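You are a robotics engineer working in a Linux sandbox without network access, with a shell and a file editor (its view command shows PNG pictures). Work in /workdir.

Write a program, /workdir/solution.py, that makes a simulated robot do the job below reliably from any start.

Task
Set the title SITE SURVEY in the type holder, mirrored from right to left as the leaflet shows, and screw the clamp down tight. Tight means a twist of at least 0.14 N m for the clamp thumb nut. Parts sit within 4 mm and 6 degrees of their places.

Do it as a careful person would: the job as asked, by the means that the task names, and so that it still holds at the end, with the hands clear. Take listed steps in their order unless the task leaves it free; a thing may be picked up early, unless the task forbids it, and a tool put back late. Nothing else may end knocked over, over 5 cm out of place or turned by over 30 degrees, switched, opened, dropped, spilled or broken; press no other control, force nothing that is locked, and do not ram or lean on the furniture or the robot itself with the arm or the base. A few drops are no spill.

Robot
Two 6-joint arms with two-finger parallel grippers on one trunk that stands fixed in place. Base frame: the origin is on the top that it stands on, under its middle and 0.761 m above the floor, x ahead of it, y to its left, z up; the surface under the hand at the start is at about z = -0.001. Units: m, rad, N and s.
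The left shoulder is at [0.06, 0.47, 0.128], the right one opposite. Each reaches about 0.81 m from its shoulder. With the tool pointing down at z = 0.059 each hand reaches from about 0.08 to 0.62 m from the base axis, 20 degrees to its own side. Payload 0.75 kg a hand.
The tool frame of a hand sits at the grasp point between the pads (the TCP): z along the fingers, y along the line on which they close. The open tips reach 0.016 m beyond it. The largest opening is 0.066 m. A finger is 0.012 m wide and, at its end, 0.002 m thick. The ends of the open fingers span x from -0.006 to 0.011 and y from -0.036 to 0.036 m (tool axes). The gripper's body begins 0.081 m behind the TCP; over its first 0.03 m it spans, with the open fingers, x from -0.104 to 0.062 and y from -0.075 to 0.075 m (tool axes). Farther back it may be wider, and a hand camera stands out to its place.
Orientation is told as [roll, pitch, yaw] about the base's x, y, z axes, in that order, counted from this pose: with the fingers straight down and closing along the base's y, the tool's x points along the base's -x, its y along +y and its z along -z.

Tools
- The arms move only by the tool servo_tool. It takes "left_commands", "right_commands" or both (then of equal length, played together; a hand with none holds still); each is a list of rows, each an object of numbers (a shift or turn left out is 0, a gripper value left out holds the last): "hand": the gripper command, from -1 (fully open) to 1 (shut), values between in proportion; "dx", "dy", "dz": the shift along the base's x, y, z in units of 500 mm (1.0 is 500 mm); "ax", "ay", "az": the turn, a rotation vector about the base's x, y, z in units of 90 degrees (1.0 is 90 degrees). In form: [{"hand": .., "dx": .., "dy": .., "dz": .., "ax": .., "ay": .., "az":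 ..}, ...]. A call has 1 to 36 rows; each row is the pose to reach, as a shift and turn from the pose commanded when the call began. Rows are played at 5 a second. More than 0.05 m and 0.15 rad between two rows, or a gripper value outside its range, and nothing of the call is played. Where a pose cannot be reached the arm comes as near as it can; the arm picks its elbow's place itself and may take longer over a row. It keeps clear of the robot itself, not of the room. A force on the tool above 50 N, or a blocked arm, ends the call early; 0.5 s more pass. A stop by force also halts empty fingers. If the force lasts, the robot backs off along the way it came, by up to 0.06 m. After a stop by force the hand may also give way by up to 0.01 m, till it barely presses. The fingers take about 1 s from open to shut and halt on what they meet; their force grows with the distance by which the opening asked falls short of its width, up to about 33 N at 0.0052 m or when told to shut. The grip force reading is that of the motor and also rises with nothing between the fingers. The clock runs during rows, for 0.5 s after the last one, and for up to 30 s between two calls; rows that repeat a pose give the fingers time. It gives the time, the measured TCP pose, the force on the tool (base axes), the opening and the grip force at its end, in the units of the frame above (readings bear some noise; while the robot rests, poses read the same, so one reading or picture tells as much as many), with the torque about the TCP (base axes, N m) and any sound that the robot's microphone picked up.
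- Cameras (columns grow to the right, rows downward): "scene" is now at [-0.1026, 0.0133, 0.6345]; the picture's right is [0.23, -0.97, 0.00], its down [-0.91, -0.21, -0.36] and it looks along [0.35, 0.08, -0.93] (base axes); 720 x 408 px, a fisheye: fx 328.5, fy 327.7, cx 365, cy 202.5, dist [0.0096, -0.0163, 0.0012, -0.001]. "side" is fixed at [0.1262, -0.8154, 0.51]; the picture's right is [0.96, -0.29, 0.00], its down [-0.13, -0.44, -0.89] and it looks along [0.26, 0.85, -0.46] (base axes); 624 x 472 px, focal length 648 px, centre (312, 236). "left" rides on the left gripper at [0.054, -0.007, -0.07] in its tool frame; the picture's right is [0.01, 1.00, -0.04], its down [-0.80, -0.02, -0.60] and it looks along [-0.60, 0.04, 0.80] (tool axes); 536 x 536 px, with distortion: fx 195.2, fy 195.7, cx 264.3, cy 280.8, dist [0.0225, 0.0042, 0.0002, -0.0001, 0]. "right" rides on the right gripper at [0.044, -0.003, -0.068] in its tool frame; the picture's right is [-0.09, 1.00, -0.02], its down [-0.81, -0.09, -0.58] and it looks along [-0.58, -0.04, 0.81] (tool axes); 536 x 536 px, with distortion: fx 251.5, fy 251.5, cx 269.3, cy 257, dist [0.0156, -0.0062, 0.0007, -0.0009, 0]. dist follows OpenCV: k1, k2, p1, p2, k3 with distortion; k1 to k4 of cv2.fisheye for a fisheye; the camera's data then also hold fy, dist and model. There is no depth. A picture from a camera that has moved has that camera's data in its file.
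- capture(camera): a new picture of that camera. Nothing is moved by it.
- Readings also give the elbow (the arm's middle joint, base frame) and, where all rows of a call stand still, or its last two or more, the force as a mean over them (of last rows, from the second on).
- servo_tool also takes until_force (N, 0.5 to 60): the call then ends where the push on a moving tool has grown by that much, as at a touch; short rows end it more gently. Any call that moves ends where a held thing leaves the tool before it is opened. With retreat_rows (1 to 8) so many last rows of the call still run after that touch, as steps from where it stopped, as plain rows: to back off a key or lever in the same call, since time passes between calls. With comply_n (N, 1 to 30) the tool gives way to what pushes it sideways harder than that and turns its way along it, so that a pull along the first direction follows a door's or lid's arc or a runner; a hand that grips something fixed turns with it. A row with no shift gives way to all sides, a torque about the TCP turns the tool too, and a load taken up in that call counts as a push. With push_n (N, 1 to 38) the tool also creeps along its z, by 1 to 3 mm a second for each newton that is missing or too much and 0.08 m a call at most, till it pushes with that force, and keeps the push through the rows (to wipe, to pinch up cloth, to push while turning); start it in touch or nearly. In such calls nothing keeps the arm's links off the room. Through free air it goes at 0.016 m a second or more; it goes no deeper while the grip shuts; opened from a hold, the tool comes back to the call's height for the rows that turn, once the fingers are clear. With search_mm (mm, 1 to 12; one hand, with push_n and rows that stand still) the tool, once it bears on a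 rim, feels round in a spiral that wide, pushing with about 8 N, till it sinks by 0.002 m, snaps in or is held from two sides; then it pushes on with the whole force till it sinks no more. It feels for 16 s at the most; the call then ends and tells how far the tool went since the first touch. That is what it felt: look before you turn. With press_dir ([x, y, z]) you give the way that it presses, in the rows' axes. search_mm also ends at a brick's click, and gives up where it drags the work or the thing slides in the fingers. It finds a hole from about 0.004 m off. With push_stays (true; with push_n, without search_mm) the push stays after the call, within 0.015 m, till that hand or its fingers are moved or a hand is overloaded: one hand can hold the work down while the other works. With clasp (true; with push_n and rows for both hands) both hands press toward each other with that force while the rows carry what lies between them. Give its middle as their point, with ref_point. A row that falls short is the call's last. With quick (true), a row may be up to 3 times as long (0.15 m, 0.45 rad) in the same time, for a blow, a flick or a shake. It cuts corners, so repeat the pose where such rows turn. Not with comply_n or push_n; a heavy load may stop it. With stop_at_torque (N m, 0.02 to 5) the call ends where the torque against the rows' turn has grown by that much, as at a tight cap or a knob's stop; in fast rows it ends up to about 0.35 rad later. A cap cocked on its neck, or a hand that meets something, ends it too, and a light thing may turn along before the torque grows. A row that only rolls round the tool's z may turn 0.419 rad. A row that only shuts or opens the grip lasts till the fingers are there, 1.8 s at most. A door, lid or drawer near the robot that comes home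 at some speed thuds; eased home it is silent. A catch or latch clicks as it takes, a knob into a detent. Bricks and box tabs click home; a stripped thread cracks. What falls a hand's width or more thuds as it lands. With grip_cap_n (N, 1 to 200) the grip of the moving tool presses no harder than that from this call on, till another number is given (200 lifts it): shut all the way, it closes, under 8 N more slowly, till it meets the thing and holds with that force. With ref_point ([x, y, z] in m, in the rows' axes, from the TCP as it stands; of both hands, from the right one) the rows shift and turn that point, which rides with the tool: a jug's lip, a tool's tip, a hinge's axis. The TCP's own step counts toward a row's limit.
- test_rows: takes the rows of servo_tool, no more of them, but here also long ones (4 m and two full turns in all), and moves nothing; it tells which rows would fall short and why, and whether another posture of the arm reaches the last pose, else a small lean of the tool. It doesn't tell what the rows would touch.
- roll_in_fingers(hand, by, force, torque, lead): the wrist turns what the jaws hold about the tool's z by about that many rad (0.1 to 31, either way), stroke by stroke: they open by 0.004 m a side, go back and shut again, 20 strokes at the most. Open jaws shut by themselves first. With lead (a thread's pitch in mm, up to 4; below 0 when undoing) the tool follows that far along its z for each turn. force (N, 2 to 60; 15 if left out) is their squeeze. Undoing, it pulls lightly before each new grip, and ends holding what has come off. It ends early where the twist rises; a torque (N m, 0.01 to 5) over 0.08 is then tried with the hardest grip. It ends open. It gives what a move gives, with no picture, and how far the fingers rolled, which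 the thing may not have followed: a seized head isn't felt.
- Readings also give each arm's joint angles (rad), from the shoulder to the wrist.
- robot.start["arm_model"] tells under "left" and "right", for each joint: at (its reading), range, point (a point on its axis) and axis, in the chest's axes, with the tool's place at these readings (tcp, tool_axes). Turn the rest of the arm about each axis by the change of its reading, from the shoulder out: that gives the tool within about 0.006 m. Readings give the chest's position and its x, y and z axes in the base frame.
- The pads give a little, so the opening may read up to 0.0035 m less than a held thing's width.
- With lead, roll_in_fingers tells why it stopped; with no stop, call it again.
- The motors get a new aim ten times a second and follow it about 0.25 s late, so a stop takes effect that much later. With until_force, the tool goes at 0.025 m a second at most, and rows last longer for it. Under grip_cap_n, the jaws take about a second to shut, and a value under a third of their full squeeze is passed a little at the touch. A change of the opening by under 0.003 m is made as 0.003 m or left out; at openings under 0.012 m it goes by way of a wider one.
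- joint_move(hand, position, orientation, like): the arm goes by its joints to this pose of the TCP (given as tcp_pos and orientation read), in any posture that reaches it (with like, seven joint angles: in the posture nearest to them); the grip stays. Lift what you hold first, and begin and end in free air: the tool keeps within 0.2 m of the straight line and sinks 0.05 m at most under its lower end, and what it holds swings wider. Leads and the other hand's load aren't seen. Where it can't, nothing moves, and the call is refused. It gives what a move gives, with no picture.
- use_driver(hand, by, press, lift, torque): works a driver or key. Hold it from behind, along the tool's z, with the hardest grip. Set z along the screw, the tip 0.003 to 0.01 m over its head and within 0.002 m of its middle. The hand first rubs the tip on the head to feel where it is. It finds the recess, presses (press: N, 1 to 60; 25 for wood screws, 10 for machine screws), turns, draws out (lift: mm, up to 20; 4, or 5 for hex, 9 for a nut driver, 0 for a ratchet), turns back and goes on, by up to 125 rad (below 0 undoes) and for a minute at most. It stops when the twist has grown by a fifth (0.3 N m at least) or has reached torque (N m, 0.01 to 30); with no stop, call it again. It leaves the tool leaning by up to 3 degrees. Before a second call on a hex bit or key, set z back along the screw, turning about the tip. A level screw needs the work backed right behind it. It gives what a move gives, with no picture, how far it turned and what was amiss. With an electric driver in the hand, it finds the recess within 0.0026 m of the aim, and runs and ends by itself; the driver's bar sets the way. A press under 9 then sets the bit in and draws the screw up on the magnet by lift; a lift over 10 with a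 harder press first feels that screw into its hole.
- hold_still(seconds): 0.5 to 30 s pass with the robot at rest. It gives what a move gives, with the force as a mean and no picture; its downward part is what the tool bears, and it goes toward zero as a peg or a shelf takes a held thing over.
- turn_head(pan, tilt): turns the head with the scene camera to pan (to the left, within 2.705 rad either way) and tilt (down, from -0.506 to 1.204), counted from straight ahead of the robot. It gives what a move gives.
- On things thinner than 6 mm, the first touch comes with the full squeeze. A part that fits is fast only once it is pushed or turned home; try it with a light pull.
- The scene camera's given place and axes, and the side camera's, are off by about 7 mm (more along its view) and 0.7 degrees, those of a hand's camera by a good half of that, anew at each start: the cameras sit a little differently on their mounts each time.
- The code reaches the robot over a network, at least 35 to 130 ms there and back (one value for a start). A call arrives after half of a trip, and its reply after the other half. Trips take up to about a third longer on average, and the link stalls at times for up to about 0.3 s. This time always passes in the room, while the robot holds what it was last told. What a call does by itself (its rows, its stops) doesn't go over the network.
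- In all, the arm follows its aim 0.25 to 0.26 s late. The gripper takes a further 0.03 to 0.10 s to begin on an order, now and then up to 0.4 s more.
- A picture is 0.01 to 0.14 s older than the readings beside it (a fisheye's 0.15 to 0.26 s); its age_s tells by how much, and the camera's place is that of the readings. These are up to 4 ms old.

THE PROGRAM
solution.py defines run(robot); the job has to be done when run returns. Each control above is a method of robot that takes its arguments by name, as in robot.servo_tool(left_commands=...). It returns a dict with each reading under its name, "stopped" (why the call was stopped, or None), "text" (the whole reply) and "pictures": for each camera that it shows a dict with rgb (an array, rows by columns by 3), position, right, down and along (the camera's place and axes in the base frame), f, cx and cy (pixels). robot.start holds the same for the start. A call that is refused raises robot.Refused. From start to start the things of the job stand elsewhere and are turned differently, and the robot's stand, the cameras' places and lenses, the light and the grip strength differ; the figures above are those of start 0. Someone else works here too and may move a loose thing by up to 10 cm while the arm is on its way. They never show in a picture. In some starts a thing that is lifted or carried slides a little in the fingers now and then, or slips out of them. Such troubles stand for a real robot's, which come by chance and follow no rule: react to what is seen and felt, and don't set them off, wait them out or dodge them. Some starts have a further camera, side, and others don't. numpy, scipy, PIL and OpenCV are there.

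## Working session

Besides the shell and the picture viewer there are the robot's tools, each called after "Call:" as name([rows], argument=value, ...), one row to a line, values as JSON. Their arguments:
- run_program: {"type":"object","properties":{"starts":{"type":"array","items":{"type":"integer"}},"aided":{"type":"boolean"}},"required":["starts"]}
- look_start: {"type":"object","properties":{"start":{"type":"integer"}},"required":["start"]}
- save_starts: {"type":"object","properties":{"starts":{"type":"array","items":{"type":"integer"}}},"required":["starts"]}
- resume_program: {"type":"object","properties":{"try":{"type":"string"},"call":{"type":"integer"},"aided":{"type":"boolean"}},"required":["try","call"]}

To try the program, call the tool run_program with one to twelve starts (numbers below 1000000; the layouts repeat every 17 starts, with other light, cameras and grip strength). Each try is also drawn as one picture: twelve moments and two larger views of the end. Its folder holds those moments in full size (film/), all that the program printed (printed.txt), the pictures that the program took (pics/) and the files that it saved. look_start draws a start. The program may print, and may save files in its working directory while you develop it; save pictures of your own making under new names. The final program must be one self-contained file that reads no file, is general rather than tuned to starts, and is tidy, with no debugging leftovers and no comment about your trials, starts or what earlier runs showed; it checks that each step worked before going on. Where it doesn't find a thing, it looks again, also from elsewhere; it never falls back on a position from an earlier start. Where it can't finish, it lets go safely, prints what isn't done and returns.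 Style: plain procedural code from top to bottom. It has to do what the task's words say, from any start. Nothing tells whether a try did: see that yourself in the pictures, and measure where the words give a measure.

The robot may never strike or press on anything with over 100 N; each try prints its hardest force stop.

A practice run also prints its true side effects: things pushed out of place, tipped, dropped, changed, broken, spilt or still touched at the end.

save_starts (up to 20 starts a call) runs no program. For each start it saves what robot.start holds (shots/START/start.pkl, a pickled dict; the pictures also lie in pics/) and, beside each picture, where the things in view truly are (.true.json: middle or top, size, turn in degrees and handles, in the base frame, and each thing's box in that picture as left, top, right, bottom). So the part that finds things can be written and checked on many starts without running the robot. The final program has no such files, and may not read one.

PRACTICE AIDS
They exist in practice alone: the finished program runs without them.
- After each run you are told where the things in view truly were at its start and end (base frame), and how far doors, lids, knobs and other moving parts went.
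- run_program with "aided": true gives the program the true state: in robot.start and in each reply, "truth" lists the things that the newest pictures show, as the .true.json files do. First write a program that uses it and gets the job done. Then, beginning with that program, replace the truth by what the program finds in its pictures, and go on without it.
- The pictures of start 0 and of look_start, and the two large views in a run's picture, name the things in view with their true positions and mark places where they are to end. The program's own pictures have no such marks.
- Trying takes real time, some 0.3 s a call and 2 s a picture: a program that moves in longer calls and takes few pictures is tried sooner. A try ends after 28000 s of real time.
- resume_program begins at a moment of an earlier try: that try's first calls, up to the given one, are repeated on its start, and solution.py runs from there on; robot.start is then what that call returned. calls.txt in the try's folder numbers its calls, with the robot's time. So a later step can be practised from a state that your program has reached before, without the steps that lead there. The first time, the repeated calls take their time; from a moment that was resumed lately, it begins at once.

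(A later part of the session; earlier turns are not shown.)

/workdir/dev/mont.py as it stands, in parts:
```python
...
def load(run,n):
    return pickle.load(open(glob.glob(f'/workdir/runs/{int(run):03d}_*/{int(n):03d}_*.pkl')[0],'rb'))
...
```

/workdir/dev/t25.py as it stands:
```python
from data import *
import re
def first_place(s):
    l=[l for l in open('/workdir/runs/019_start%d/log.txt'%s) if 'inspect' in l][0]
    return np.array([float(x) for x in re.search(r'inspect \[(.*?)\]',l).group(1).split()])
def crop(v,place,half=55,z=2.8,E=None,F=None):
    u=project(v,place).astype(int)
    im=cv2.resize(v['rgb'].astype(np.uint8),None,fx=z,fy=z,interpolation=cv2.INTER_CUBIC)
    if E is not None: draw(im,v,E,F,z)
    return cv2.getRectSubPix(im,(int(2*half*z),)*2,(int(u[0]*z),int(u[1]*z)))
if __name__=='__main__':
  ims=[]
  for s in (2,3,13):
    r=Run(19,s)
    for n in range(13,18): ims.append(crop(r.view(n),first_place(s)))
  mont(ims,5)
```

Call:
run_program(starts=[0,1,4,9,10,15], aided=true)

```text
start 0: the program ran to its end; ended at 4096 s after 2474 calls; force stops 0; side effects: none; picture: runs/034_start0/film.png
truly, at the start (base frame, m): brass s letter middle [0.383, -0.282, 0.016], turned 154.0 degrees; brass i letter middle [0.362, 0.159, 0.016], turned 36.0 degrees; brass t letter middle [0.437, 0.267, 0.016], turned 73.0 degrees; brass e letter middle [0.226, 0.098, 0.016], turned -64.0 degrees; word spacer middle [0.221, 0.199, 0.014], turned 101.0 degrees; brass s letter middle [0.261, -0.182, 0.016], turned -6.0 degrees; brass u letter middle [0.317, -0.001, 0.016], turned 112.0 degrees; brass r letter middle [0.494, -0.171, 0.016], turned -120.0 degrees; brass v letter middle [0.233, 0.249, 0.016], turned -53.0 degrees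; brass e letter middle [0.442, -0.14, 0.016], turned -171.0 degrees; brass y letter middle [0.342, 0.238, 0.016], turned -144.0 degrees; type clamp bar middle [0.269, 0.012, 0.015], turned 91.0 degrees; clamp thumb nut middle [0.271, 0.282, 0.015], turned 47.0 degrees; clamp thumb nut middle [0.458, -0.309, 0.015], turned -178.0 degrees; type holder middle [0.429, 0.025, 0.019], turned -87.0 degrees; type job board middle [0.381, 0.023, 0.005], turned -87.0 degrees
truly, at the end (base frame, m): brass s letter middle [0.392, 0.013, 0.026], turned 93.0 degrees; brass i letter middle [0.395, -0.039, 0.026], turned -87.0 degrees; brass t letter middle [0.394, -0.027, 0.026], turned -87.0 degrees; brass e letter middle [0.393, -0.012, 0.026], turned -87.0 degrees; word spacer middle [0.393, 0.0, 0.024], turned 93.0 degrees; brass s letter middle [0.396, -0.051, 0.026], turned -87.0 degrees; brass u letter middle [0.391, 0.028, 0.026], turned -87.0 degrees; brass r letter middle [0.39, 0.045, 0.026], turned -87.0 degrees; brass v letter middle [0.389, 0.062, 0.026], turned -87.0 degrees; brass e letter middle [0.307, -0.099, 0.016], turned -86.0 degrees; brass y letter middle [0.343, 0.238, 0.015], turned -36.0 degrees; type clamp bar middle [0.269, 0.012, 0.015], turned 91.0 degrees; clamp thumb nut middle [0.271, 0.282, 0.015], turned 47.0 degrees; clamp thumb nut middle [0.457, -0.309, 0.015], turned 67.0 degrees; appendix page stack edge middle [0.308, 0.522, 0.0], turned to 0.0 degrees (shut 0.0, open 40.0); summary sheet middle [0.356, -0.534, -0.001], its own corners [[0.259, -0.681, -0.001], [0.474, -0.666, -0.001], [0.454, -0.387, -0.001], [0.239, -0.403, -0.001]], 100% lying open
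truly, parts that move: appendix page stack edge turns from 0 (shut) to 40 (open) degrees: 0 at the start, 0 to 0 on the way, 0 at the end; appendix page stack middle turns from 0 (shut) to 40 (open) degrees: -0 at the start, -0 to -0 on the way, -0 at the end; old report foot prong turns from 0 (shut) to 90 (open) degrees: 90 at the start, 90 to 90 on the way, 90 at the end; old report front cover spine turns from 0 (shut) to 90 (open) degrees: 92.1 at the start, 92.1 to 92.1 on the way, 92.1 at the end; old report fastener flap turns from 0 (shut) to 100 (open) degrees: -0 at the start, -0 to -0 on the way, -0 at the end; old report front cover hinge strip turns from 0 (shut) to 90 (open) degrees: 89.8 at the start, 89.8 to 89.8 on the way, 89.8 at the end; old report foot prong shank turns from 0 (shut) to 80 (open) degrees: 0 at the start, 0 to 0 on the way, 0 at the end; old report foot prong root turns from 0 (shut) to 75 (open) degrees: -0 at the start, -0 to -0 on the way, -0 at the end
Looking again, because the part ' ' was not found
Looking again, because the part ' ' was not found
Looking again, because the part ' ' was not found
Looking again, because the part ' ' was not found
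Looking again, because the part ' ' was not found
Looking again, because the part 'E' could not be brought into reach
Looking again, because the part 'E' could not be brought into reach
Looking again, because the part 'E' could not be brought into reach
Looking again, because the part 'E' could not be brought into reach
Looking again, because the part 'E' could not be brought into reach
Looking again, because the part 'E' could not be brought into reach
Not done: a step went wrong too often 9 0

start 1: the program ran to its end; ended at 2777 s after 1619 calls; force stops 0; side effects: none; picture: runs/034_start1/film.png
truly, at the start (base frame, m): brass s letter middle [0.301, -0.046, 0.01], turned -5.0 degrees; brass i letter middle [0.327, 0.42, 0.01], turned -29.0 degrees; brass t letter middle [0.146, 0.308, 0.004], turned -34.0 degrees; brass e letter middle [0.212, -0.058, 0.01], turned -82.0 degrees; word spacer middle [0.449, 0.232, 0.008], turned 152.0 degrees; brass s letter middle [0.322, -0.221, 0.01], turned -95.0 degrees; brass u letter middle [0.213, 0.199, 0.01], turned -127.0 degrees; brass r letter middle [0.159, 0.137, 0.004], turned -77.0 degrees; brass v letter middle [0.331, 0.238, 0.01], turned -131.0 degrees; brass e letter middle [0.196, -0.003, 0.01], turned 159.0 degrees; brass y letter middle [0.195, 0.283, 0.01], turned -61.0 degrees; type clamp bar middle [0.246, 0.085, 0.008], turned 82.0 degrees; clamp thumb nut middle [0.374, 0.392, 0.008], turned -17.0 degrees; clamp thumb nut middle [0.416, -0.183, 0.008], turned 91.0 degrees; type holder middle [0.385, 0.093, 0.013], turned -89.0 degrees; type job board middle [0.339, 0.092, -0.001], turned -89.0 degrees
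truly, at the end (base frame, m): brass s letter middle [0.301, -0.046, 0.01], turned -5.0 degrees; brass i letter middle [0.249, -0.031, 0.009], turned 1.0 degrees; brass t letter middle [0.146, 0.308, 0.004], turned -34.0 degrees; brass e letter middle [0.211, -0.063, 0.01], turned -85.0 degrees; word spacer middle [0.448, 0.231, 0.009], turned -66.0 degrees; brass s letter middle [0.351, 0.024, 0.019], turned -89.0 degrees; brass u letter middle [0.213, 0.199, 0.01], turned -127.0 degrees; brass r letter middle [0.159, 0.137, 0.004], turned -77.0 degrees; brass v letter middle [0.331, 0.238, 0.01], turned -131.0 degrees; brass e letter middle [0.196, -0.003, 0.01], turned 159.0 degrees; brass y letter middle [0.196, 0.283, 0.007], turned -166.0 degrees; type clamp bar middle [0.246, 0.086, 0.008], turned 82.0 degrees; clamp thumb nut middle [0.374, 0.392, 0.008], turned -17.0 degrees; clamp thumb nut middle [0.417, -0.183, 0.008], turned -56.0 degrees; cover letter middle [0.295, -0.465, -0.006], its own corners [[0.189, -0.606, -0.006], [0.405, -0.603, -0.006], [0.4, -0.324, -0.006], [0.184, -0.327, -0.006]], 100% lying open; summary sheet middle [0.294, -0.464, -0.006], its own corners [[0.191, -0.607, -0.006], [0.406, -0.6, -0.006], [0.397, -0.321, -0.006], [0.181, -0.328, -0.006]], 100% lying open
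truly, parts that move: appendix page stack edge turns from 0 (shut) to 40 (open) degrees: 0 at the start, 0 to 0 on the way, 0 at the end; appendix page stack middle turns from 0 (shut) to 40 (open) degrees: -0 at the start, -0 to -0 on the way, -0 at the end; old report fastener flap turns from 0 (shut) to 100 (open) degrees: -0 at the start, -0 to -0 on the way, -0 at the end; old report foot prong turns from 0 (shut) to 90 (open) degrees: 90 at the start, 90 to 90 on the way, 90 at the end; old report foot prong shank turns from 0 (shut) to 80 (open) degrees: 0 at the start, 0 to 0 on the way, 0 at the end; old report foot prong root turns from 0 (shut) to 75 (open) degrees: -0 at the start, -0 to -0 on the way, -0 at the end; old report front cover hinge strip turns from 0 (shut) to 90 (open) degrees: 89.8 at the start, 89.8 to 89.8 on the way, 89.8 at the end
Looking again, because the part 'I' could not be brought into reach
Looking again, because the part 'I' could not be brought into reach
Looking again, because the part 'I' could not be brought into reach
Looking again, because the part 'I' could not be brought into reach
Looking again, because the part 'I' could not be brought into reach
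Looking again, because the part 'I' could not be brought into reach
Not done: a step went wrong too often 1 0

start 4: the program ran to its end; ended at 2670 s after 1664 calls; force stops 0; side effects: none; picture: runs/034_start4/film.png
truly, at the start (base frame, m): brass s letter middle [0.242, -0.059, 0.007], turned -88.0 degrees; brass i letter middle [0.411, 0.062, 0.007], turned 36.0 degrees; brass t letter middle [0.258, 0.051, 0.007], turned -46.0 degrees; brass e letter middle [0.201, -0.001, 0.001], turned -167.0 degrees; word spacer middle [0.457, 0.123, 0.005], turned -143.0 degrees; brass s letter middle [0.31, -0.251, 0.007], turned 20.0 degrees; brass u letter middle [0.192, -0.138, 0.001], turned -78.0 degrees; brass r letter middle [0.28, -0.152, 0.007], turned 174.0 degrees; brass v letter middle [0.396, 0.274, 0.007], turned 100.0 degrees; brass e letter middle [0.335, -0.398, 0.007], turned 174.0 degrees; brass y letter middle [0.316, 0.226, 0.007], turned 32.0 degrees; type clamp bar middle [0.281, -0.055, 0.005], turned 89.0 degrees; clamp thumb nut middle [0.494, 0.195, 0.005], turned -127.0 degrees; clamp thumb nut middle [0.315, -0.152, 0.005], turned 128.0 degrees; type holder middle [0.426, -0.057, 0.009], turned -91.0 degrees; type job board middle [0.381, -0.056, -0.004], turned -91.0 degrees
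truly, at the end (base frame, m): brass s letter middle [0.242, -0.059, 0.007], turned -88.0 degrees; brass i letter middle [0.308, 0.054, 0.005], turned -1.0 degrees; brass t letter middle [0.258, 0.051, 0.007], turned -46.0 degrees; brass e letter middle [0.201, -0.001, 0.001], turned -167.0 degrees; word spacer middle [0.456, 0.123, 0.001], turned 179.0 degrees; brass s letter middle [0.39, -0.126, 0.016], turned 90.0 degrees; brass u letter middle [0.194, -0.138, 0.0], turned 95.0 degrees; brass r letter middle [0.28, -0.152, 0.007], turned 174.0 degrees; brass v letter middle [0.396, 0.274, 0.007], turned 100.0 degrees; brass e letter middle [0.335, -0.399, 0.007], turned 174.0 degrees; brass y letter middle [0.316, 0.226, 0.007], turned 32.0 degrees; type clamp bar middle [0.281, -0.055, 0.005], turned 89.0 degrees; clamp thumb nut middle [0.379, 0.103, 0.005], turned -76.0 degrees; clamp thumb nut middle [0.315, -0.152, 0.005], turned 128.0 degrees; appendix page stack edge middle [0.245, 0.471, -0.008], turned to 0.0 degrees (shut 0.0, open 40.0); appendix page stack middle middle [0.289, 0.506, -0.008], turned to 0.0 degrees (shut 0.0, open 40.0)
truly, parts that move: appendix page stack edge turns from 0 (shut) to 40 (open) degrees: 0 at the start, 0 to 0 on the way, 0 at the end; appendix page stack middle turns from 0 (shut) to 40 (open) degrees: 0 at the start, 0 to 0 on the way, 0 at the end
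Looking again, because the part 'I' could not be brought into reach
Looking again, because the part 'I' could not be brought into reach
Looking again, because the part 'I' could not be brought into reach
Looking again, because the part 'I' could not be brought into reach
Looking again, because the part 'I' could not be brought into reach
Looking again, because the part 'I' could not be brought into reach
Not done: a step went wrong too often 1 0

start 9: the program ran to its end; ended at 5077 s after 3022 calls; force stops 0; side effects: none; picture: runs/034_start9/film.png
truly, at the start (base frame, m): brass s letter middle [0.219, 0.067, 0.011], turned -34.0 degrees; brass i letter middle [0.439, 0.353, 0.011], turned -27.0 degrees; brass t letter middle [0.483, 0.315, 0.011], turned 149.0 degrees; brass e letter middle [0.379, 0.189, 0.011], turned 138.0 degrees; word spacer middle [0.248, 0.312, 0.009], turned -114.0 degrees; brass s letter middle [0.306, -0.12, 0.011], turned 179.0 degrees; brass u letter middle [0.23, 0.177, 0.011], turned 128.0 degrees; brass r letter middle [0.453, -0.273, 0.011], turned 147.0 degrees; brass v letter middle [0.228, -0.05, 0.011], turned 34.0 degrees; brass e letter middle [0.484, -0.196, 0.011], turned -174.0 degrees; brass y letter middle [0.315, 0.276, 0.011], turned 27.0 degrees; type clamp bar middle [0.278, 0.011, 0.009], turned 96.0 degrees; clamp thumb nut middle [0.389, 0.35, 0.009], turned -23.0 degrees; clamp thumb nut middle [0.325, -0.01, 0.009], turned -138.0 degrees; type holder middle [0.432, 0.04, 0.013], turned -85.0 degrees; type job board middle [0.384, 0.035, -0.001], turned -85.0 degrees
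truly, at the end (base frame, m): brass s letter middle [0.396, 0.025, 0.02], turned -85.0 degrees; brass i letter middle [0.401, -0.025, 0.02], turned -85.0 degrees; brass t letter middle [0.4, -0.013, 0.02], turned -85.0 degrees; brass e letter middle [0.398, 0.001, 0.02], turned -85.0 degrees; word spacer middle [0.397, 0.013, 0.018], turned 95.0 degrees; brass s letter middle [0.402, -0.037, 0.02], turned 95.0 degrees; brass u letter middle [0.394, 0.041, 0.02], turned -85.0 degrees; brass r letter middle [0.393, 0.057, 0.02], turned -85.0 degrees; brass v letter middle [0.391, 0.074, 0.02], turned -85.0 degrees; brass e letter middle [0.32, -0.108, 0.006], turned -14.0 degrees; brass y letter middle [0.315, 0.276, 0.011], turned 27.0 degrees; type clamp bar middle [0.279, 0.01, 0.009], turned 96.0 degrees; clamp thumb nut middle [0.389, 0.35, 0.009], turned -23.0 degrees; clamp thumb nut middle [0.324, -0.01, 0.009], turned -108.0 degrees; appendix page stack edge middle [0.342, 0.504, -0.005], turned to 0.0 degrees (shut 0.0, open 40.0); appendix page stack middle middle [0.32, 0.555, -0.005], turned to -0.0 degrees (shut 0.0, open 40.0)
truly, parts that move: appendix page stack edge turns from 0 (shut) to 40 (open) degrees: 0 at the start, 0 to 0 on the way, 0 at the end; appendix page stack middle turns from 0 (shut) to 40 (open) degrees: -0 at the start, -0 to -0 on the way, -0 at the end
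Looking again, because the part 'I' could not be brought into reach
Looking again, because the part 'I' could not be brought into reach
Looking again, because the part ' ' was not found
Looking again, because the part ' ' was not found
Looking again, because the part ' ' was not found
Looking again, because the part ' ' was not found
Looking again, because the part ' ' was not found
Looking again, because the part 'V' is no longer where it was
Looking again, because the part 'E' could not be brought into reach
Looking again, because the part 'E' could not be brought into reach
Looking again, because the part 'E' could not be brought into reach
Looking again, because the part 'E' could not be brought into reach
Looking again, because the part 'E' could not be brought into reach
Looking again, because the part 'E' could not be brought into reach
Not done: a step went wrong too often 9 0

start 10: the program ran to its end; ended at 2137 s after 1081 calls; force stops 0; side effects: none; picture: runs/034_start10/film.png
truly, at the start (base frame, m): brass s letter middle [0.435, -0.091, 0.01], turned 118.0 degrees; brass i letter middle [0.198, 0.066, 0.004], turned -71.0 degrees; brass t letter middle [0.309, 0.364, 0.01], turned 65.0 degrees; brass e letter middle [0.28, -0.031, 0.01], turned 84.0 degrees; word spacer middle [0.253, 0.401, 0.008], turned 70.0 degrees; brass s letter middle [0.508, -0.188, 0.01], turned 42.0 degrees; brass u letter middle [0.292, 0.235, 0.01], turned 154.0 degrees; brass r letter middle [0.205, -0.122, 0.004], turned 66.0 degrees; brass v letter middle [0.444, 0.225, 0.01], turned 119.0 degrees; brass e letter middle [0.477, -0.019, 0.01], turned 91.0 degrees; brass y letter middle [0.338, 0.313, 0.01], turned 137.0 degrees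; type clamp bar middle [0.281, 0.1, 0.008], turned 80.0 degrees; clamp thumb nut middle [0.241, 0.11, 0.008], turned -160.0 degrees; clamp thumb nut middle [0.514, -0.049, 0.008], turned 126.0 degrees; brass l letter middle [0.349, -0.174, 0.01], turned -89.0 degrees; brass a letter middle [0.481, -0.065, 0.01], turned -89.0 degrees
truly, at the end (base frame, m): brass s letter middle [0.436, -0.091, 0.01], turned 118.0 degrees; brass i letter middle [0.399, 0.03, 0.02], turned 91.0 degrees; brass t letter middle [0.398, 0.042, 0.02], turned -89.0 degrees; brass e letter middle [0.398, 0.056, 0.02], turned -89.0 degrees; word spacer middle [0.254, 0.401, 0.009], turned -9.0 degrees; brass s letter middle [0.399, 0.019, 0.02], turned 91.0 degrees; brass u letter middle [0.292, 0.235, 0.01], turned 154.0 degrees; brass r letter middle [0.205, -0.122, 0.004], turned 66.0 degrees; brass v letter middle [0.445, 0.225, 0.01], turned 45.0 degrees; brass e letter middle [0.479, -0.02, 0.009], turned 144.0 degrees; brass y letter middle [0.339, 0.313, 0.01], turned 137.0 degrees; type clamp bar middle [0.282, 0.099, 0.008], turned 80.0 degrees; clamp thumb nut middle [0.242, 0.109, 0.008], turned -160.0 degrees; clamp thumb nut middle [0.314, 0.005, 0.009], turned 45.0 degrees; cover letter middle [0.344, -0.466, -0.006], its own corners [[0.238, -0.607, -0.006], [0.454, -0.603, -0.006], [0.449, -0.324, -0.006], [0.233, -0.328, -0.007]], 100% lying open; summary sheet middle [0.343, -0.465, -0.007], its own corners [[0.24, -0.608, -0.007], [0.456, -0.6, -0.006], [0.445, -0.321, -0.007], [0.229, -0.329, -0.007]], 100% lying open
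truly, parts that move: appendix page stack edge turns from 0 (shut) to 40 (open) degrees: 0 at the start, 0 to 0 on the way, 0 at the end; appendix page stack middle turns from 0 (shut) to 40 (open) degrees: -0 at the start, -0 to -0 on the way, -0 at the end; old report foot prong tip turns from 0 (shut) to 80 (open) degrees: 0 at the start, 0 to 0 on the way, 0 at the end; old report foot prong turns from 0 (shut) to 90 (open) degrees: 90 at the start, 90 to 90 on the way, 90 at the end; old report foot locking tab slides from 0 (shut) to 36 (open) mm: 36 at the start, 36 to 36 on the way, 36 at the end; old report front cover hinge strip turns from 0 (shut) to 90 (open) degrees: 89.8 at the start, 89.8 to 89.8 on the way, 89.8 at the end; old report front cover spine turns from 0 (shut) to 90 (open) degrees: 92.1 at the start, 92.1 to 92.1 on the way, 92.1 at the end; old report foot prong shank turns from 0 (shut) to 80 (open) degrees: 0 at the start, 0 to 0 on the way, 0 at the end
Looking again, because the part ' ' was not found
Looking again, because the part ' ' was not found
Looking again, because the part ' ' was not found
Looking again, because the part ' ' was not found
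Looking again, because the part ' ' was not found
Looking again, because the part ' ' was not found
Not done: a step went wrong too often 4 0

start 15: the program ran to its end; ended at 4640 s after 2623 calls; force stops 0; side effects: none; picture: runs/034_start15/film.png
truly, at the start (base frame, m): brass s letter middle [0.318, -0.273, 0.015], turned -117.0 degrees; brass i letter middle [0.162, 0.092, 0.01], turned -155.0 degrees; brass t letter middle [0.2, 0.288, 0.015], turned 152.0 degrees; brass e letter middle [0.211, -0.01, 0.015], turned 109.0 degrees; word spacer middle [0.236, 0.173, 0.013], turned 144.0 degrees; brass s letter middle [0.249, -0.241, 0.015], turned -75.0 degrees; brass u letter middle [0.263, 0.365, 0.015], turned 85.0 degrees; brass r letter middle [0.294, -0.195, 0.015], turned 41.0 degrees; brass v letter middle [0.151, 0.178, 0.01], turned -144.0 degrees; brass e letter middle [0.413, -0.208, 0.015], turned -36.0 degrees; brass y letter middle [0.42, 0.348, 0.015], turned -177.0 degrees; type clamp bar middle [0.253, 0.019, 0.014], turned 96.0 degrees; clamp thumb nut middle [0.232, 0.255, 0.014], turned -105.0 degrees; clamp thumb nut middle [0.355, -0.282, 0.014], turned -75.0 degrees; brass l letter middle [0.344, -0.243, 0.015], turned -84.0 degrees; brass a letter middle [0.469, -0.12, 0.015], turned -84.0 degrees
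truly, at the end (base frame, m): brass s letter middle [0.372, 0.019, 0.025], turned -84.0 degrees; brass i letter middle [0.378, -0.032, 0.025], turned 96.0 degrees; brass t letter middle [0.376, -0.02, 0.025], turned -84.0 degrees; brass e letter middle [0.375, -0.005, 0.025], turned -84.0 degrees; word spacer middle [0.373, 0.006, 0.023], turned -84.0 degrees; brass s letter middle [0.379, -0.044, 0.025], turned 96.0 degrees; brass u letter middle [0.37, 0.035, 0.025], turned -84.0 degrees; brass r letter middle [0.368, 0.051, 0.025], turned -83.0 degrees; brass v letter middle [0.367, 0.068, 0.025], turned -83.0 degrees; brass e letter middle [0.236, -0.105, 0.015], turned 96.0 degrees; brass y letter middle [0.424, 0.346, 0.015], turned -177.0 degrees; type clamp bar middle [0.254, 0.017, 0.014], turned 96.0 degrees; clamp thumb nut middle [0.235, 0.253, 0.014], turned -174.0 degrees; clamp thumb nut middle [0.357, -0.284, 0.014], turned -75.0 degrees; summary sheet middle [0.365, -0.527, -0.002], its own corners [[0.276, -0.679, -0.002], [0.49, -0.651, -0.001], [0.454, -0.374, -0.002], [0.24, -0.402, -0.002]], 100% lying open; cover letter middle [0.366, -0.527, -0.001], its own corners [[0.274, -0.678, -0.001], [0.489, -0.654, -0.001], [0.458, -0.377, -0.001], [0.243, -0.401, -0.002]], 100% lying open
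truly, parts that move: appendix page stack edge turns from 0 (shut) to 40 (open) degrees: 0 at the start, 0 to 0 on the way, 0 at the end; appendix page stack middle turns from 0 (shut) to 40 (open) degrees: -0 at the start, -0 to -0 on the way, -0 at the end; old report front cover spine turns from 0 (shut) to 90 (open) degrees: 92.1 at the start, 92.1 to 92.1 on the way, 92.1 at the end; old report foot prong turns from 0 (shut) to 90 (open) degrees: 90 at the start, 90 to 90 on the way, 90 at the end; old report foot prong shank turns from 0 (shut) to 80 (open) degrees: 0 at the start, 0 to 0 on the way, 0 at the end; old report foot prong root turns from 0 (shut) to 75 (open) degrees: -0 at the start, -0 to -0 on the way, -0 at the end; old report front cover hinge strip turns from 0 (shut) to 90 (open) degrees: 89.8 at the start, 89.8 to 89.8 on the way, 89.8 at the end; old report foot prong tip turns from 0 (shut) to 80 (open) degrees: 0 at the start, 0 to 0 on the way, 0 at the end
Looking again, because the part 'I' could not be brought into reach
Looking again, because the part ' ' was not found
Looking again, because the part ' ' was not found
Looking again, because the part ' ' was not found
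Looking again, because the part ' ' was not found
Looking again, because the part 'E' could not be brought into reach
Looking again, because the part 'E' could not be brought into reach
Looking again, because the part 'E' could not be brought into reach
Looking again, because the part 'E' could not be brought into reach
Looking again, because the part 'E' could not be brought into reach
Looking again, because the part 'E' could not be brought into reach
Not done: a step went wrong too often 9 0
```

```bash
cd /workdir; for s in 0 1 4 9 10 15; do echo == $s; W=150 ./lg 34 $s 'SCRAMBLE'; done; echo; W=190 ./lg 34 1 'MOVE\|MISHAP\|inspect\|tumbled\|SCRAMBLED' | awk '/SCRAMBLED/{n++} n>=4' | head -48
```

```text
== 0
[38 139] SCRAMBLED 'nut' [0 0 -1.] [58.96 -340.16 10.]
[56 231] SCRAMBLED ' ' [0 1 0.] [-152.57 187.09 5.3]
[71 293] SCRAMBLED np.str_('Y') [1 0 0.] [-26.19 220.45 10.5]
[71 293] SCRAMBLE FAILED I
[77 309] SCRAMBLED np.str_('I') [0 0 1.] [-10.81 137.53 11.6]
== 1
[33 115] SCRAMBLED 'nut' [-1 0 -0.] [78.21 -298.12 11.]
[45 163] SCRAMBLED ' ' [-1 0 -0.] [119.75 148.64 10.5]
[57 208] SCRAMBLED np.str_('I') [-1 0 -0.] [-7.98 355.54 10.5]
[69 259] SCRAMBLED np.str_('Y') [0 -1 -0.] [-150.48 209.35 8.85]
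== 4
[33 131] SCRAMBLE MISHAP the part 'nut' is no longer where it was
[33 134] SCRAMBLED 'nut' [1 0 0.] [-81.82 124.34 11.]
[45 184] SCRAMBLED ' ' [0 1 0.] [79.08 195.02 5.3]
[57 243] SCRAMBLED np.str_('U') [-1 0 -0.] [-201.24 -90.52 4.5]
[75 322] SCRAMBLED np.str_('I') [-1 0 -0.] [32.33 128.65 10.5]
== 9
[38 118] SCRAMBLED 'nut' [1 0 0.] [-65.68 -41.03 11.]
[50 172] SCRAMBLED ' ' [0 1 0.] [-112.04 296.39 5.3]
[62 218] SCRAMBLED np.str_('V') [0 1 0.] [-167.49 -72.56 9.05]
[80 288] SCRAMBLED np.str_('E') [0 0 -1.] [79.75 -246 11.6]
== 10
[35 121] SCRAMBLE MISHAP the part 'nut' is no longer where it was
[35 126] SCRAMBLED 'nut' [1 0 0.] [-77.94 -87.51 11.]
[47 180] SCRAMBLED ' ' [-1 0 -0.] [-132.3 325.38 10.5]
[66 257] SCRAMBLED np.str_('E') [-1 0 -0.] [92.38 -117.54 10.5]
[84 340] SCRAMBLED np.str_('V') [0 0 -1.] [62.7 138.06 11.6]
== 15
[39 158] SCRAMBLED 'nut' [0 0 -1.] [-101.35 239.8 10.]
[51 195] SCRAMBLED ' ' [1 0 0.] [-107.61 156.41 10.5]
[69 282] SCRAMBLED np.str_('T') [0 0 -1.] [-130.48 277.79 11.6]
[88 385] SCRAMBLED np.str_('Y') [0 0 -1.] [99.97 312.6 11.6]

[69 259] SCRAMBLED np.str_('Y') [0 -1 -0.] [-150.48 209.35 8.85]
[94 339] tumbled 'I' 0.676 [-151.8 209.3 12.7 -70.9 63.9 -65.6]
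[94 339] tumbled I 0.676 [0.5 0.5 -0.18 -0.18 -0.18 -0.18 -0.26 -0.26]
[94 339] tumbled 'Y' 0.798 [-152.1 209.3 8.4 6.7 -124.3 -124.5]
[94 339] tumbled Y 0.798 [-0.09 -0.26 -0.31 -0.13 -0.17 -0.21 0.24 0.84]
[94 339] tumbled 'nut' 0.455 [-149.6 211.1 9.4 72.6 80.2 -59.6]
[94 339] inspect [-154 208 12.] 0.96 ('Y', array([-150.8, 209.4, 8.4, -71.7, 64.7, -65.]), 'TRUE y [-0.2 -0.5 0.3] yaw -77 tilt 90')
[99 373] tumbled 'I' 0.775 [-8.3 354.8 10.2 0 0.4 -107.5]
[99 373] tumbled I 0.775 [0.19 0.19 -0.07 -0.07 0.3 0.3 0.8 0.8]
[99 373] tumbled 'nut' 0.4 [-12.6 355.3 12.9 -125.1 8.8 102.7]
[99 373] inspect [-8 354 12.] 0.926 ('I', array([-7.9, 356 , 10.2, -56 , 76.7, 56.5]), 'TRUE i [-0.1 -0.3 0.6] yaw 73 tilt 90')
[104 405] tumbled 'nut' 0.321 [78.8 -289.8 4.4 -3.2 1.2 7.2]
[104 405] inspect [76 -298 12.] 0.321 None
[109 433] tumbled 'nut' 0.255 [117.6 151.1 9.6 -18.7 33.1 67.4]
[109 433] inspect [112 158 12.] 0.255 None
[114 460] tumbled 'nut' 0.394 [101 -168 8.1 -61.4 7.4 9.]
[114 460] inspect [112 -166 12.] 0.394 None
[119 489] tumbled 'nut' 0.266 [-43.8 -20.9 7.1 5.8 -91.3 -7.4]
[119 489] inspect [-38 -26 12.] 0.266 None
[119 489] MOVE 'S' right cost 0.46 lean [4 4.] j3 [2.04 0.88] opening 37.0 [-24.31 -337.43 11.6] to [10.49 -74.9 21.]
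[126 531] MOVE 'I' left cost 0.426 lean [0.33 0.] j3 [2.31 1.06] opening 25.0 [-7.95 355.97 10.21] to [-100 -130 10.5]
[132 559] MOVE 'I' right cost 0.379 lean [0 0.] j3 [1.5 1.68] opening 25.0 [-100.58 -130.62 10.5] to [-90 -180 10.5]
[138 586] MOVE 'I' right cost 0.354 lean [0 0.] j3 [1.69 1.69] opening 25.0 [-89.95 -180.69 10.5] to [-90 -180 10.5]
[144 603] MOVE 'I' right cost 0.355 lean [0 0.] j3 [1.68 1.69] opening 25.0 [-89.01 -179.54 10.5] to [-90 -180 10.5]
[150 622] MOVE 'I' right cost 0.355 lean [0 0.] j3 [1.68 1.69] opening 25.0 [-89.51 -179.27 10.5] to [-90 -180 10.5]
[156 638] MOVE 'I' right cost 0.354 lean [0 0.] j3 [1.69 1.69] opening 25.0 [-91.28 -180.92 10.5] to [-90 -180 10.5]
[162 661] MOVE 'I' right cost 0.354 lean [0 0.] j3 [1.69 1.69] opening 25.0 [-90.32 -180.9 10.5] to [-90 -180 10.5]
[168 681] MISHAP the part 'I' could not be brought into reach
[197 776] tumbled 'I' 0.822 [-89.9 -181.2 10.3 126.6 127.5 -0.3]
[197 776] tumbled I 0.822 [0.3 0.3 0.94 0.94 0.22 0.22 -0.08 -0.08]
[197 776] tumbled 'Y' 0.546 [-85.5 -181 10.2 -126.7 -127.6 0.8]
[197 776] tumbled Y 0.546 [0.3 0.3 0.08 0.01 0.09 0.17 -0.16 0.13]
[197 776] tumbled 'nut' 0.368 [-89.3 -180.1 11.3 10.1 66.4 14.1]
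[197 776] inspect [-88 -182 12.] 1.013 ('I', array([-89.9, -179.9, 10.2, -69.2, -69.8, -68.8]), 'TRUE i [3.9 -1.6 0.6] yaw 91 tilt 90')
[202 814] tumbled 'Y' 0.782 [-152.1 209.3 8.4 89.9 4.4 4.8]
[202 814] tumbled Y 0.782 [-0.16 -0.19 0.13 0.82 -0.09 -0.26 -0.34 -0.16]
[202 814] tumbled 'nut' 0.441 [-149 211 9.4 72.7 78.3 -61.3]
[202 814] inspect [-152 208 12.] 0.938 ('Y', array([-150.8, 209.4, 8.4, -71.8, 64.8, -65.1]), 'TRUE y [0.1 -0.4 0.3] yaw -76 tilt 90')
[207 844] tumbled 'nut' 0.228 [92.1 -394.3 13.8 -53.1 -72.1 -88.9]
[207 844] inspect [96 -396 12.] 0.228 None
[212 871] tumbled 'nut' 0.2 [-167.4 -376.2 11 11.8 61.5 17.9]
[212 871] inspect [-170 -382 6.] 0.2 None
[217 899] tumbled 'nut' 0.208 [-166.9 -23.5 12.3 -20.8 71.7 -28.]
[217 899] inspect [-172 -32 6.] 0.208 None
[222 930] tumbled 'nut' 0.431 [90.1 -163.6 4.7 68.2 -65.9 74.6]
[222 930] inspect [78 -168 12.] 0.431 None
[222 930] MOVE 'I' right cost 0.383 lean [0.37 0.] j3 [1.68 1.46] opening 25.0 [-89.86 -179.93 10.24] to [-100 -130 10.5]
[228 965] MOVE 'I' right cost 0.407 lean [0 0.] j3 [1.46 1.46] opening 25.0 [-99.63 -130.11 10.5] to [-100 -130 10.5]
```

```bash
cd /workdir && python3 - <<'E'
import glob,json
for d in sorted(glob.glob('shots/*'),key=lambda d:int(d.split('/')[1])):
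    s=int(d.split('/')[1]); seen={}
    for f in glob.glob(d+'/pics/*.true.json'):
        J=json.load(open(f)); J=J if isinstance(J,list) else J.get('things',J)
        for t in J:
            if t.get('tilt',0) and abs(t['tilt'])>20 and ('brass' in t['name'] or 'nut' in t['name'] or 'spacer' in t['name'] or 'clamp' in t['name']): seen[t['name']]=t
    for t in seen.values(): print(s,s%17,{k:v for k,v in t.items() if k!='box'})
E
cat dev/t26.py | head -30
```

```text
2 2 {'name': 'brass u letter', 'centre': [0.219, -0.071, 0.007], 'size': [0.016, 0.02, 0.022], 'yaw': 65.0, 'tilt': 24, 'foot_top_z': [-0.007, 0.021]}
3 3 {'name': 'brass y letter', 'centre': [0.208, 0.135, 0.01], 'size': [0.017, 0.02, 0.023], 'yaw': -72.0, 'tilt': 90, 'foot_top_z': [-0.001, 0.02]}
13 13 {'name': 'brass i letter', 'centre': [0.181, 0.251, 0.004], 'size': [0.009, 0.021, 0.023], 'yaw': 105.0, 'tilt': 90, 'foot_top_z': [0.0, 0.009]}
19 2 {'name': 'brass u letter', 'centre': [0.219, -0.071, 0.007], 'size': [0.016, 0.02, 0.022], 'yaw': 65.0, 'tilt': 25, 'foot_top_z': [-0.007, 0.021]}
20 3 {'name': 'brass y letter', 'centre': [0.206, 0.134, 0.01], 'size': [0.017, 0.02, 0.023], 'yaw': -73.0, 'tilt': 90, 'foot_top_z': [-0.001, 0.02]}
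1005 2 {'name': 'brass u letter', 'centre': [0.219, -0.071, 0.007], 'size': [0.016, 0.02, 0.022], 'yaw': 66.0, 'tilt': 25, 'foot_top_z': [-0.007, 0.021]}
1006 3 {'name': 'brass y letter', 'centre': [0.208, 0.135, 0.01], 'size': [0.017, 0.02, 0.023], 'yaw': -72.0, 'tilt': 90, 'foot_top_z': [-0.001, 0.02]}
1016 13 {'name': 'brass i letter', 'centre': [0.181, 0.246, 0.004], 'size': [0.009, 0.021, 0.023], 'yaw': 152.0, 'tilt': 90, 'foot_top_z': [0.0, 0.009]}
1023 3 {'name': 'brass y letter', 'centre': [0.211, 0.136, 0.01], 'size': [0.017, 0.02, 0.023], 'yaw': -73.0, 'tilt': 90, 'foot_top_z': [-0.001, 0.02]}
1033 13 {'name': 'brass i letter', 'centre': [0.179, 0.249, 0.004], 'size': [0.009, 0.021, 0.023], 'yaw': 64.0, 'tilt': 90, 'foot_top_z': [0.0, 0.009]}
1039 2 {'name': 'brass u letter', 'centre': [0.217, -0.068, 0.007], 'size': [0.016, 0.02, 0.022], 'yaw': 63.0, 'tilt': 21, 'foot_top_z': [-0.007, 0.021]}
1040 3 {'name': 'brass y letter', 'centre': [0.212, 0.136, 0.01], 'size': [0.017, 0.02, 0.023], 'yaw': -73.0, 'tilt': 90, 'foot_top_z': [-0.001, 0.02]}
1050 13 {'name': 'brass i letter', 'centre': [0.18, 0.25, 0.004], 'size': [0.009, 0.021, 0.023], 'yaw': -137.0, 'tilt': 90, 'foot_top_z': [0.0, 0.009]}
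1056 2 {'name': 'brass u letter', 'centre': [0.219, -0.071, 0.007], 'size': [0.016, 0.02, 0.022], 'yaw': 64.0, 'tilt': 25, 'foot_top_z': [-0.007, 0.021]}
1057 3 {'name': 'brass y letter', 'centre': [0.208, 0.135, 0.01], 'size': [0.017, 0.02, 0.023], 'yaw': -73.0, 'tilt': 90, 'foot_top_z': [-0.001, 0.02]}
77777 2 {'name': 'brass u letter', 'centre': [0.207, -0.065, 0.003], 'size': [0.016, 0.02, 0.022], 'yaw': 65.0, 'tilt': 90, 'foot_top_z': [-0.007, 0.013]}
from t25 import *
def pv(r,n):
    v=r.view(n); prepare(v,v['camera']@inverse(mount_of(v['arm'],v['arm']['cal']))); return v
def job_at(r,n):
    cs=[(int(re.match(r'\[(\d+)',l).group(1)),int(l.split()[-1])) for l in open(r.dir+'/log.txt') if 'checkpoint' in l]
    return pickle.loads(r.D['checkpoints'][[c for m,c in cs if m<n][-1]])
def tru(r,n,F):
    DBG['truth']=r.D['truths'][n]; DBG.pop('board',None)
    for m in r.D['truths']:
        for t in r.D['truths'][m]:
            if t['name']=='type job board' and (m<=n or 'board' not in DBG): DBG['board']=t['centre']
    return DEBUG_truth(r.views[n]['arm'],F)
if __name__=='__main__':
  ims=[]
  for s in (0,1,2,3,4):
    r=Run(19,s)
    for l in open(r.dir+'/log.txt'):
        if ' SET ' not in l: continue
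        n=int(re.match(r'\[(\d+)',l).group(1)); job=job_at(r,n); kind=ORDER[len(job['mounted'])]
        if kind!=' ' and s not in (0,1): continue
        boxes=obstacles(dict(job,parts=[]))[3:]
        V=[dict(pv(r,m),boxes=boxes) for m in (n-1,n)]
        job['holder'],hs=fit([dict(v,boxes=boxes+[(job['holder']@next_seat(job),SIZES[kind])]) for v in V], edges_of(HOLDER), job['holder'], LEVEL / [5, 5, 1, 1, 1, 30], (2, 1, 0.6))
        slot=job['holder']@next_seat(job)
        F,sh=search(V,edges_of(kind),frames_around(slot, lattice([3, 3, 2], 1)),FREELY * [1, 1, 0.3, 0.2, 0.2, 1])
        G,sg=search(V,edges_of(kind),frames_around(slot, lattice([0, 5, 0], 0.5)),np.diag([0.15,5,0.15,0.005,0.005,0.005]),2)
        print(s,n,repr(kind),'%.2f | %.2f'%(hs,sh),DEBUG_offset(slot,F),'%.2f'%sg,DEBUG_offset(slot,G),tru(r,n,slot))
        if kind==' ': ims+=[crop(v,slot[:3,3],45,3.2,edges_of(kind)[unhidden(v,apply(G,edges_of(kind)[:,:3]))],G) for v in V]
  mont(ims,5)
```

```bash
cd /workdir && for s in 0 9 10 15; do echo == $s; W=150 ./lg 34 $s "inspect\|tumbled ' '\|SCRAMBLED" | awk '/SCRAMBLED/{n++; next} n>=4' | grep -av "0\.[0-3][0-9]* None" | grep -av "' ' 0\.[0-4]" | sed 's/array//' | head -14; done
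```

```text
== 0
[102 387] tumbled ' ' 0.532 [-22.9 218.6 10.9 1 -2.1 -129.3]
[102 387] inspect [-28 220 12.] 0.984 ('Y', ([-26.5, 220 , 10.2, 39.9, -83.8, 38.9]), 'TRUE y [-2.7 -0.8 -0.] yaw 51 tilt 90')
[117 480] tumbled ' ' 0.625 [51.4 -167.4 9.1 -62.2 -70.8 -64.5]
[117 480] inspect [38 -168 12.] 0.436 None
[122 510] inspect [58 -338 12.] 0.494 None
[127 539] tumbled ' ' 0.608 [101.2 -204.2 10.3 107.8 -32.6 108.7]
[190 799] tumbled ' ' 0.539 [-28.8 223.3 11.2 -160.4 -75.6 2.7]
[190 799] inspect [-28 220 12.] 1.001 ('Y', ([-26.5, 220 , 10.1, 40 , -83.4, 38.9]), 'TRUE y [-2.7 -0.8 -0.] yaw 51 tilt 90')
[205 895] tumbled ' ' 0.504 [-20.3 -86.8 5.1 5.4 127.6 -121.5]
[205 895] inspect [-26 -84 12.] 0.504 None
[210 929] inspect [-134 58 12.] 0.4 None
[244 1062] tumbled ' ' 0.524 [-28.7 223.3 11.2 -1.4 3 -128.3]
[244 1062] inspect [-28 220 12.] 0.982 ('Y', ([-26.5, 220 , 10.1, 40.1, -83.5, 39.1]), 'TRUE y [-2.8 -0.8 -0.] yaw 51 tilt 90')
[269 1224] tumbled ' ' 0.586 [-46.7 -273.4 11.2 0.9 90.5 -0.]
== 9
[105 364] inspect [80 -246 12.] 0.775 ('E', ([79.7, -246.2, 11.1, 176.1, -36.2, -0.5]), 'TRUE e [3.6 1.5 1.2] yaw -22 tilt 180')
[110 399] tumbled ' ' 0.537 [-163.7 -76.2 8.6 0 0 37.6]
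[110 399] inspect [-166 -72 12.] 0.909 ('V', ([-167.6, -72.9, 8.9, 83.1, -41.6, -40.6]), 'TRUE v [0.8 -1.4 0.3] yaw 70 tilt 90')
[115 431] inspect [-64 -42 12.] 0.464 None
[120 464] tumbled ' ' 0.547 [87.3 318.5 11.5 0.1 2.3 57.]
[125 493] tumbled ' ' 0.563 [125.5 276.1 10.1 95.5 47.5 -95.2]
[125 493] inspect [112 268 12.] 0.411 None
[130 522] tumbled ' ' 0.676 [-51.1 252 10.5 53.7 75.7 -55.8]
[206 764] tumbled ' ' 0.526 [-163.8 -76.2 8.5 170.4 57.5 0.2]
[206 764] inspect [-166 -72 12.] 0.931 ('V', ([-167.8, -73 , 8.7, 82.7, -41.7, -39.9]), 'TRUE v [1 -1.3 0.5] yaw 66 tilt 90')
[211 800] inspect [80 -246 12.] 0.785 ('E', ([79.7, -246.2, 11.1, 176.1, -36.5, -0.5]), 'TRUE e [3.4 1.5 1.2] yaw -22 tilt 180')
[216 831] tumbled ' ' 0.667 [37.1 -319.9 10.4 -1.9 1.6 -128.1]
[221 861] tumbled ' ' 0.728 [93.3 -165.8 -4.4 92.5 2.1 -1.4]
[221 861] inspect [78 -164 12.] 0.409 None
== 10
[109 416] inspect [62 138 12.] 0.791 ('V', ([62.7, 138 , 11.1, 165.5, -70.5, -0.6]), 'TRUE v [2.4 -0.8 0.4] yaw 132 tilt 180')
[114 453] inspect [92 -118 12.] 0.757 ('E', ([92.7, -117.3, 10.2, 95.9, 47.8, -96.]), 'TRUE e [0.1 1.2 0.2] yaw 233 tilt 90')
[119 488] inspect [-78 -88 12.] 0.462 None
[124 518] tumbled ' ' 0.582 [-98.9 153.4 9.7 2.3 3.5 62.2]
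[124 518] inspect [-112 154 12.] 0.404 None
[134 579] tumbled ' ' 0.663 [-114.6 -126.6 9.7 -4.1 -90.1 -4.7]
[134 579] inspect [-118 -138 12.] 0.468 None
[199 862] tumbled ' ' 0.502 [95 -117.2 10.9 -1.8 -1.7 53.]
[199 862] inspect [92 -118 12.] 0.854 ('E', ([92.8, -117.2, 10.2, 96.3, 47.8, -95.7]), 'TRUE e [1 0 0.2] yaw 233 tilt 90')
[204 899] inspect [62 138 12.] 0.774 ('V', ([62.7, 137.9, 11.1, 165.3, -70.5, -0.8]), 'TRUE v [3.7 -1.1 0.3] yaw 132 tilt 180')
[209 932] tumbled ' ' 0.756 [-21 -86.9 3.5 4.3 -126.1 126.3]
[209 932] inspect [-24 -86 12.] 0.756 (' ', ([-21 , -86.9, 3.5, 4.3, -126.1, 126.3]), 'TRUE s [30.2 11.4 18.3] yaw 178 tilt 0')
[253 1132] tumbled ' ' 0.509 [95 -117.3 10.9 -2 -1.6 53.2]
[253 1132] inspect [92 -118 12.] 0.814 ('E', ([92.7, -117.3, 10.2, 95.9, 47.9, -95.7]), 'TRUE e [1 0.1 0.2] yaw 232 tilt 90')
== 15
[113 464] inspect [-130 278 12.] 0.809 ('T', ([-130.5, 278.2, 11.1, -110.4, 142.1, 0.8]), 'TRUE t [4.1 1.6 0.1] yaw 254 tilt 180')
[118 502] inspect [98 312 12.] 0.836 ('Y', ([100.2, 312.8, 11.1, -130.5, -123.1, -0.2]), 'TRUE y [4.5 -1.8 0.1] yaw -94 tilt 180')
[123 539] tumbled ' ' 0.559 [99.5 -164.8 10.5 -71 -71.7 -71.6]
[123 539] inspect [94 -166 12.] 0.614 ('A', ([95.2, -164 , 11 , -0.5, 3.3, -90.]), 'TRUE a [-1.7 -1.7 0.1] yaw 0 tilt 0')
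[128 575] inspect [-102 240 12.] 0.484 None
[133 606] tumbled ' ' 0.648 [-60.3 345.1 10.2 9.7 89.6 -9.1]
[138 637] inspect [16 -238 12.] 0.454 None
[214 914] inspect [-130 278 12.] 0.813 ('T', ([-130.5, 278.2, 11.1, -141.7, -110.3, -0.6]), 'TRUE t [4.2 1.6 0.] yaw 254 tilt 180')
[219 953] inspect [98 312 12.] 0.836 ('Y', ([100.2, 312.8, 11.1, -130.5, -123.3, 0.1]), 'TRUE y [4.6 -1.9 0.1] yaw -94 tilt 180')
[224 991] tumbled ' ' 0.574 [-139.7 -119.6 11.5 -127.2 1.8 124.3]
[224 991] inspect [-142 -130 12.] 0.421 None
[234 1058] tumbled ' ' 0.56 [94.9 -161.1 9.9 -0.7 -179 0.1]
[234 1058] inspect [92 -164 12.] 0.634 ('A', ([95.2, -163.8, 11 , -0.8, 3.2, -90.2]), 'TRUE a [-1.7 -1.8 0.1] yaw 0 tilt 0')
[296 1322] inspect [98 312 12.] 0.831 ('Y', ([100.2, 312.8, 11.1, -130.2, -123.5, 0.1]), 'TRUE y [4.8 -0.9 0.1] yaw -94 tilt 180')
```

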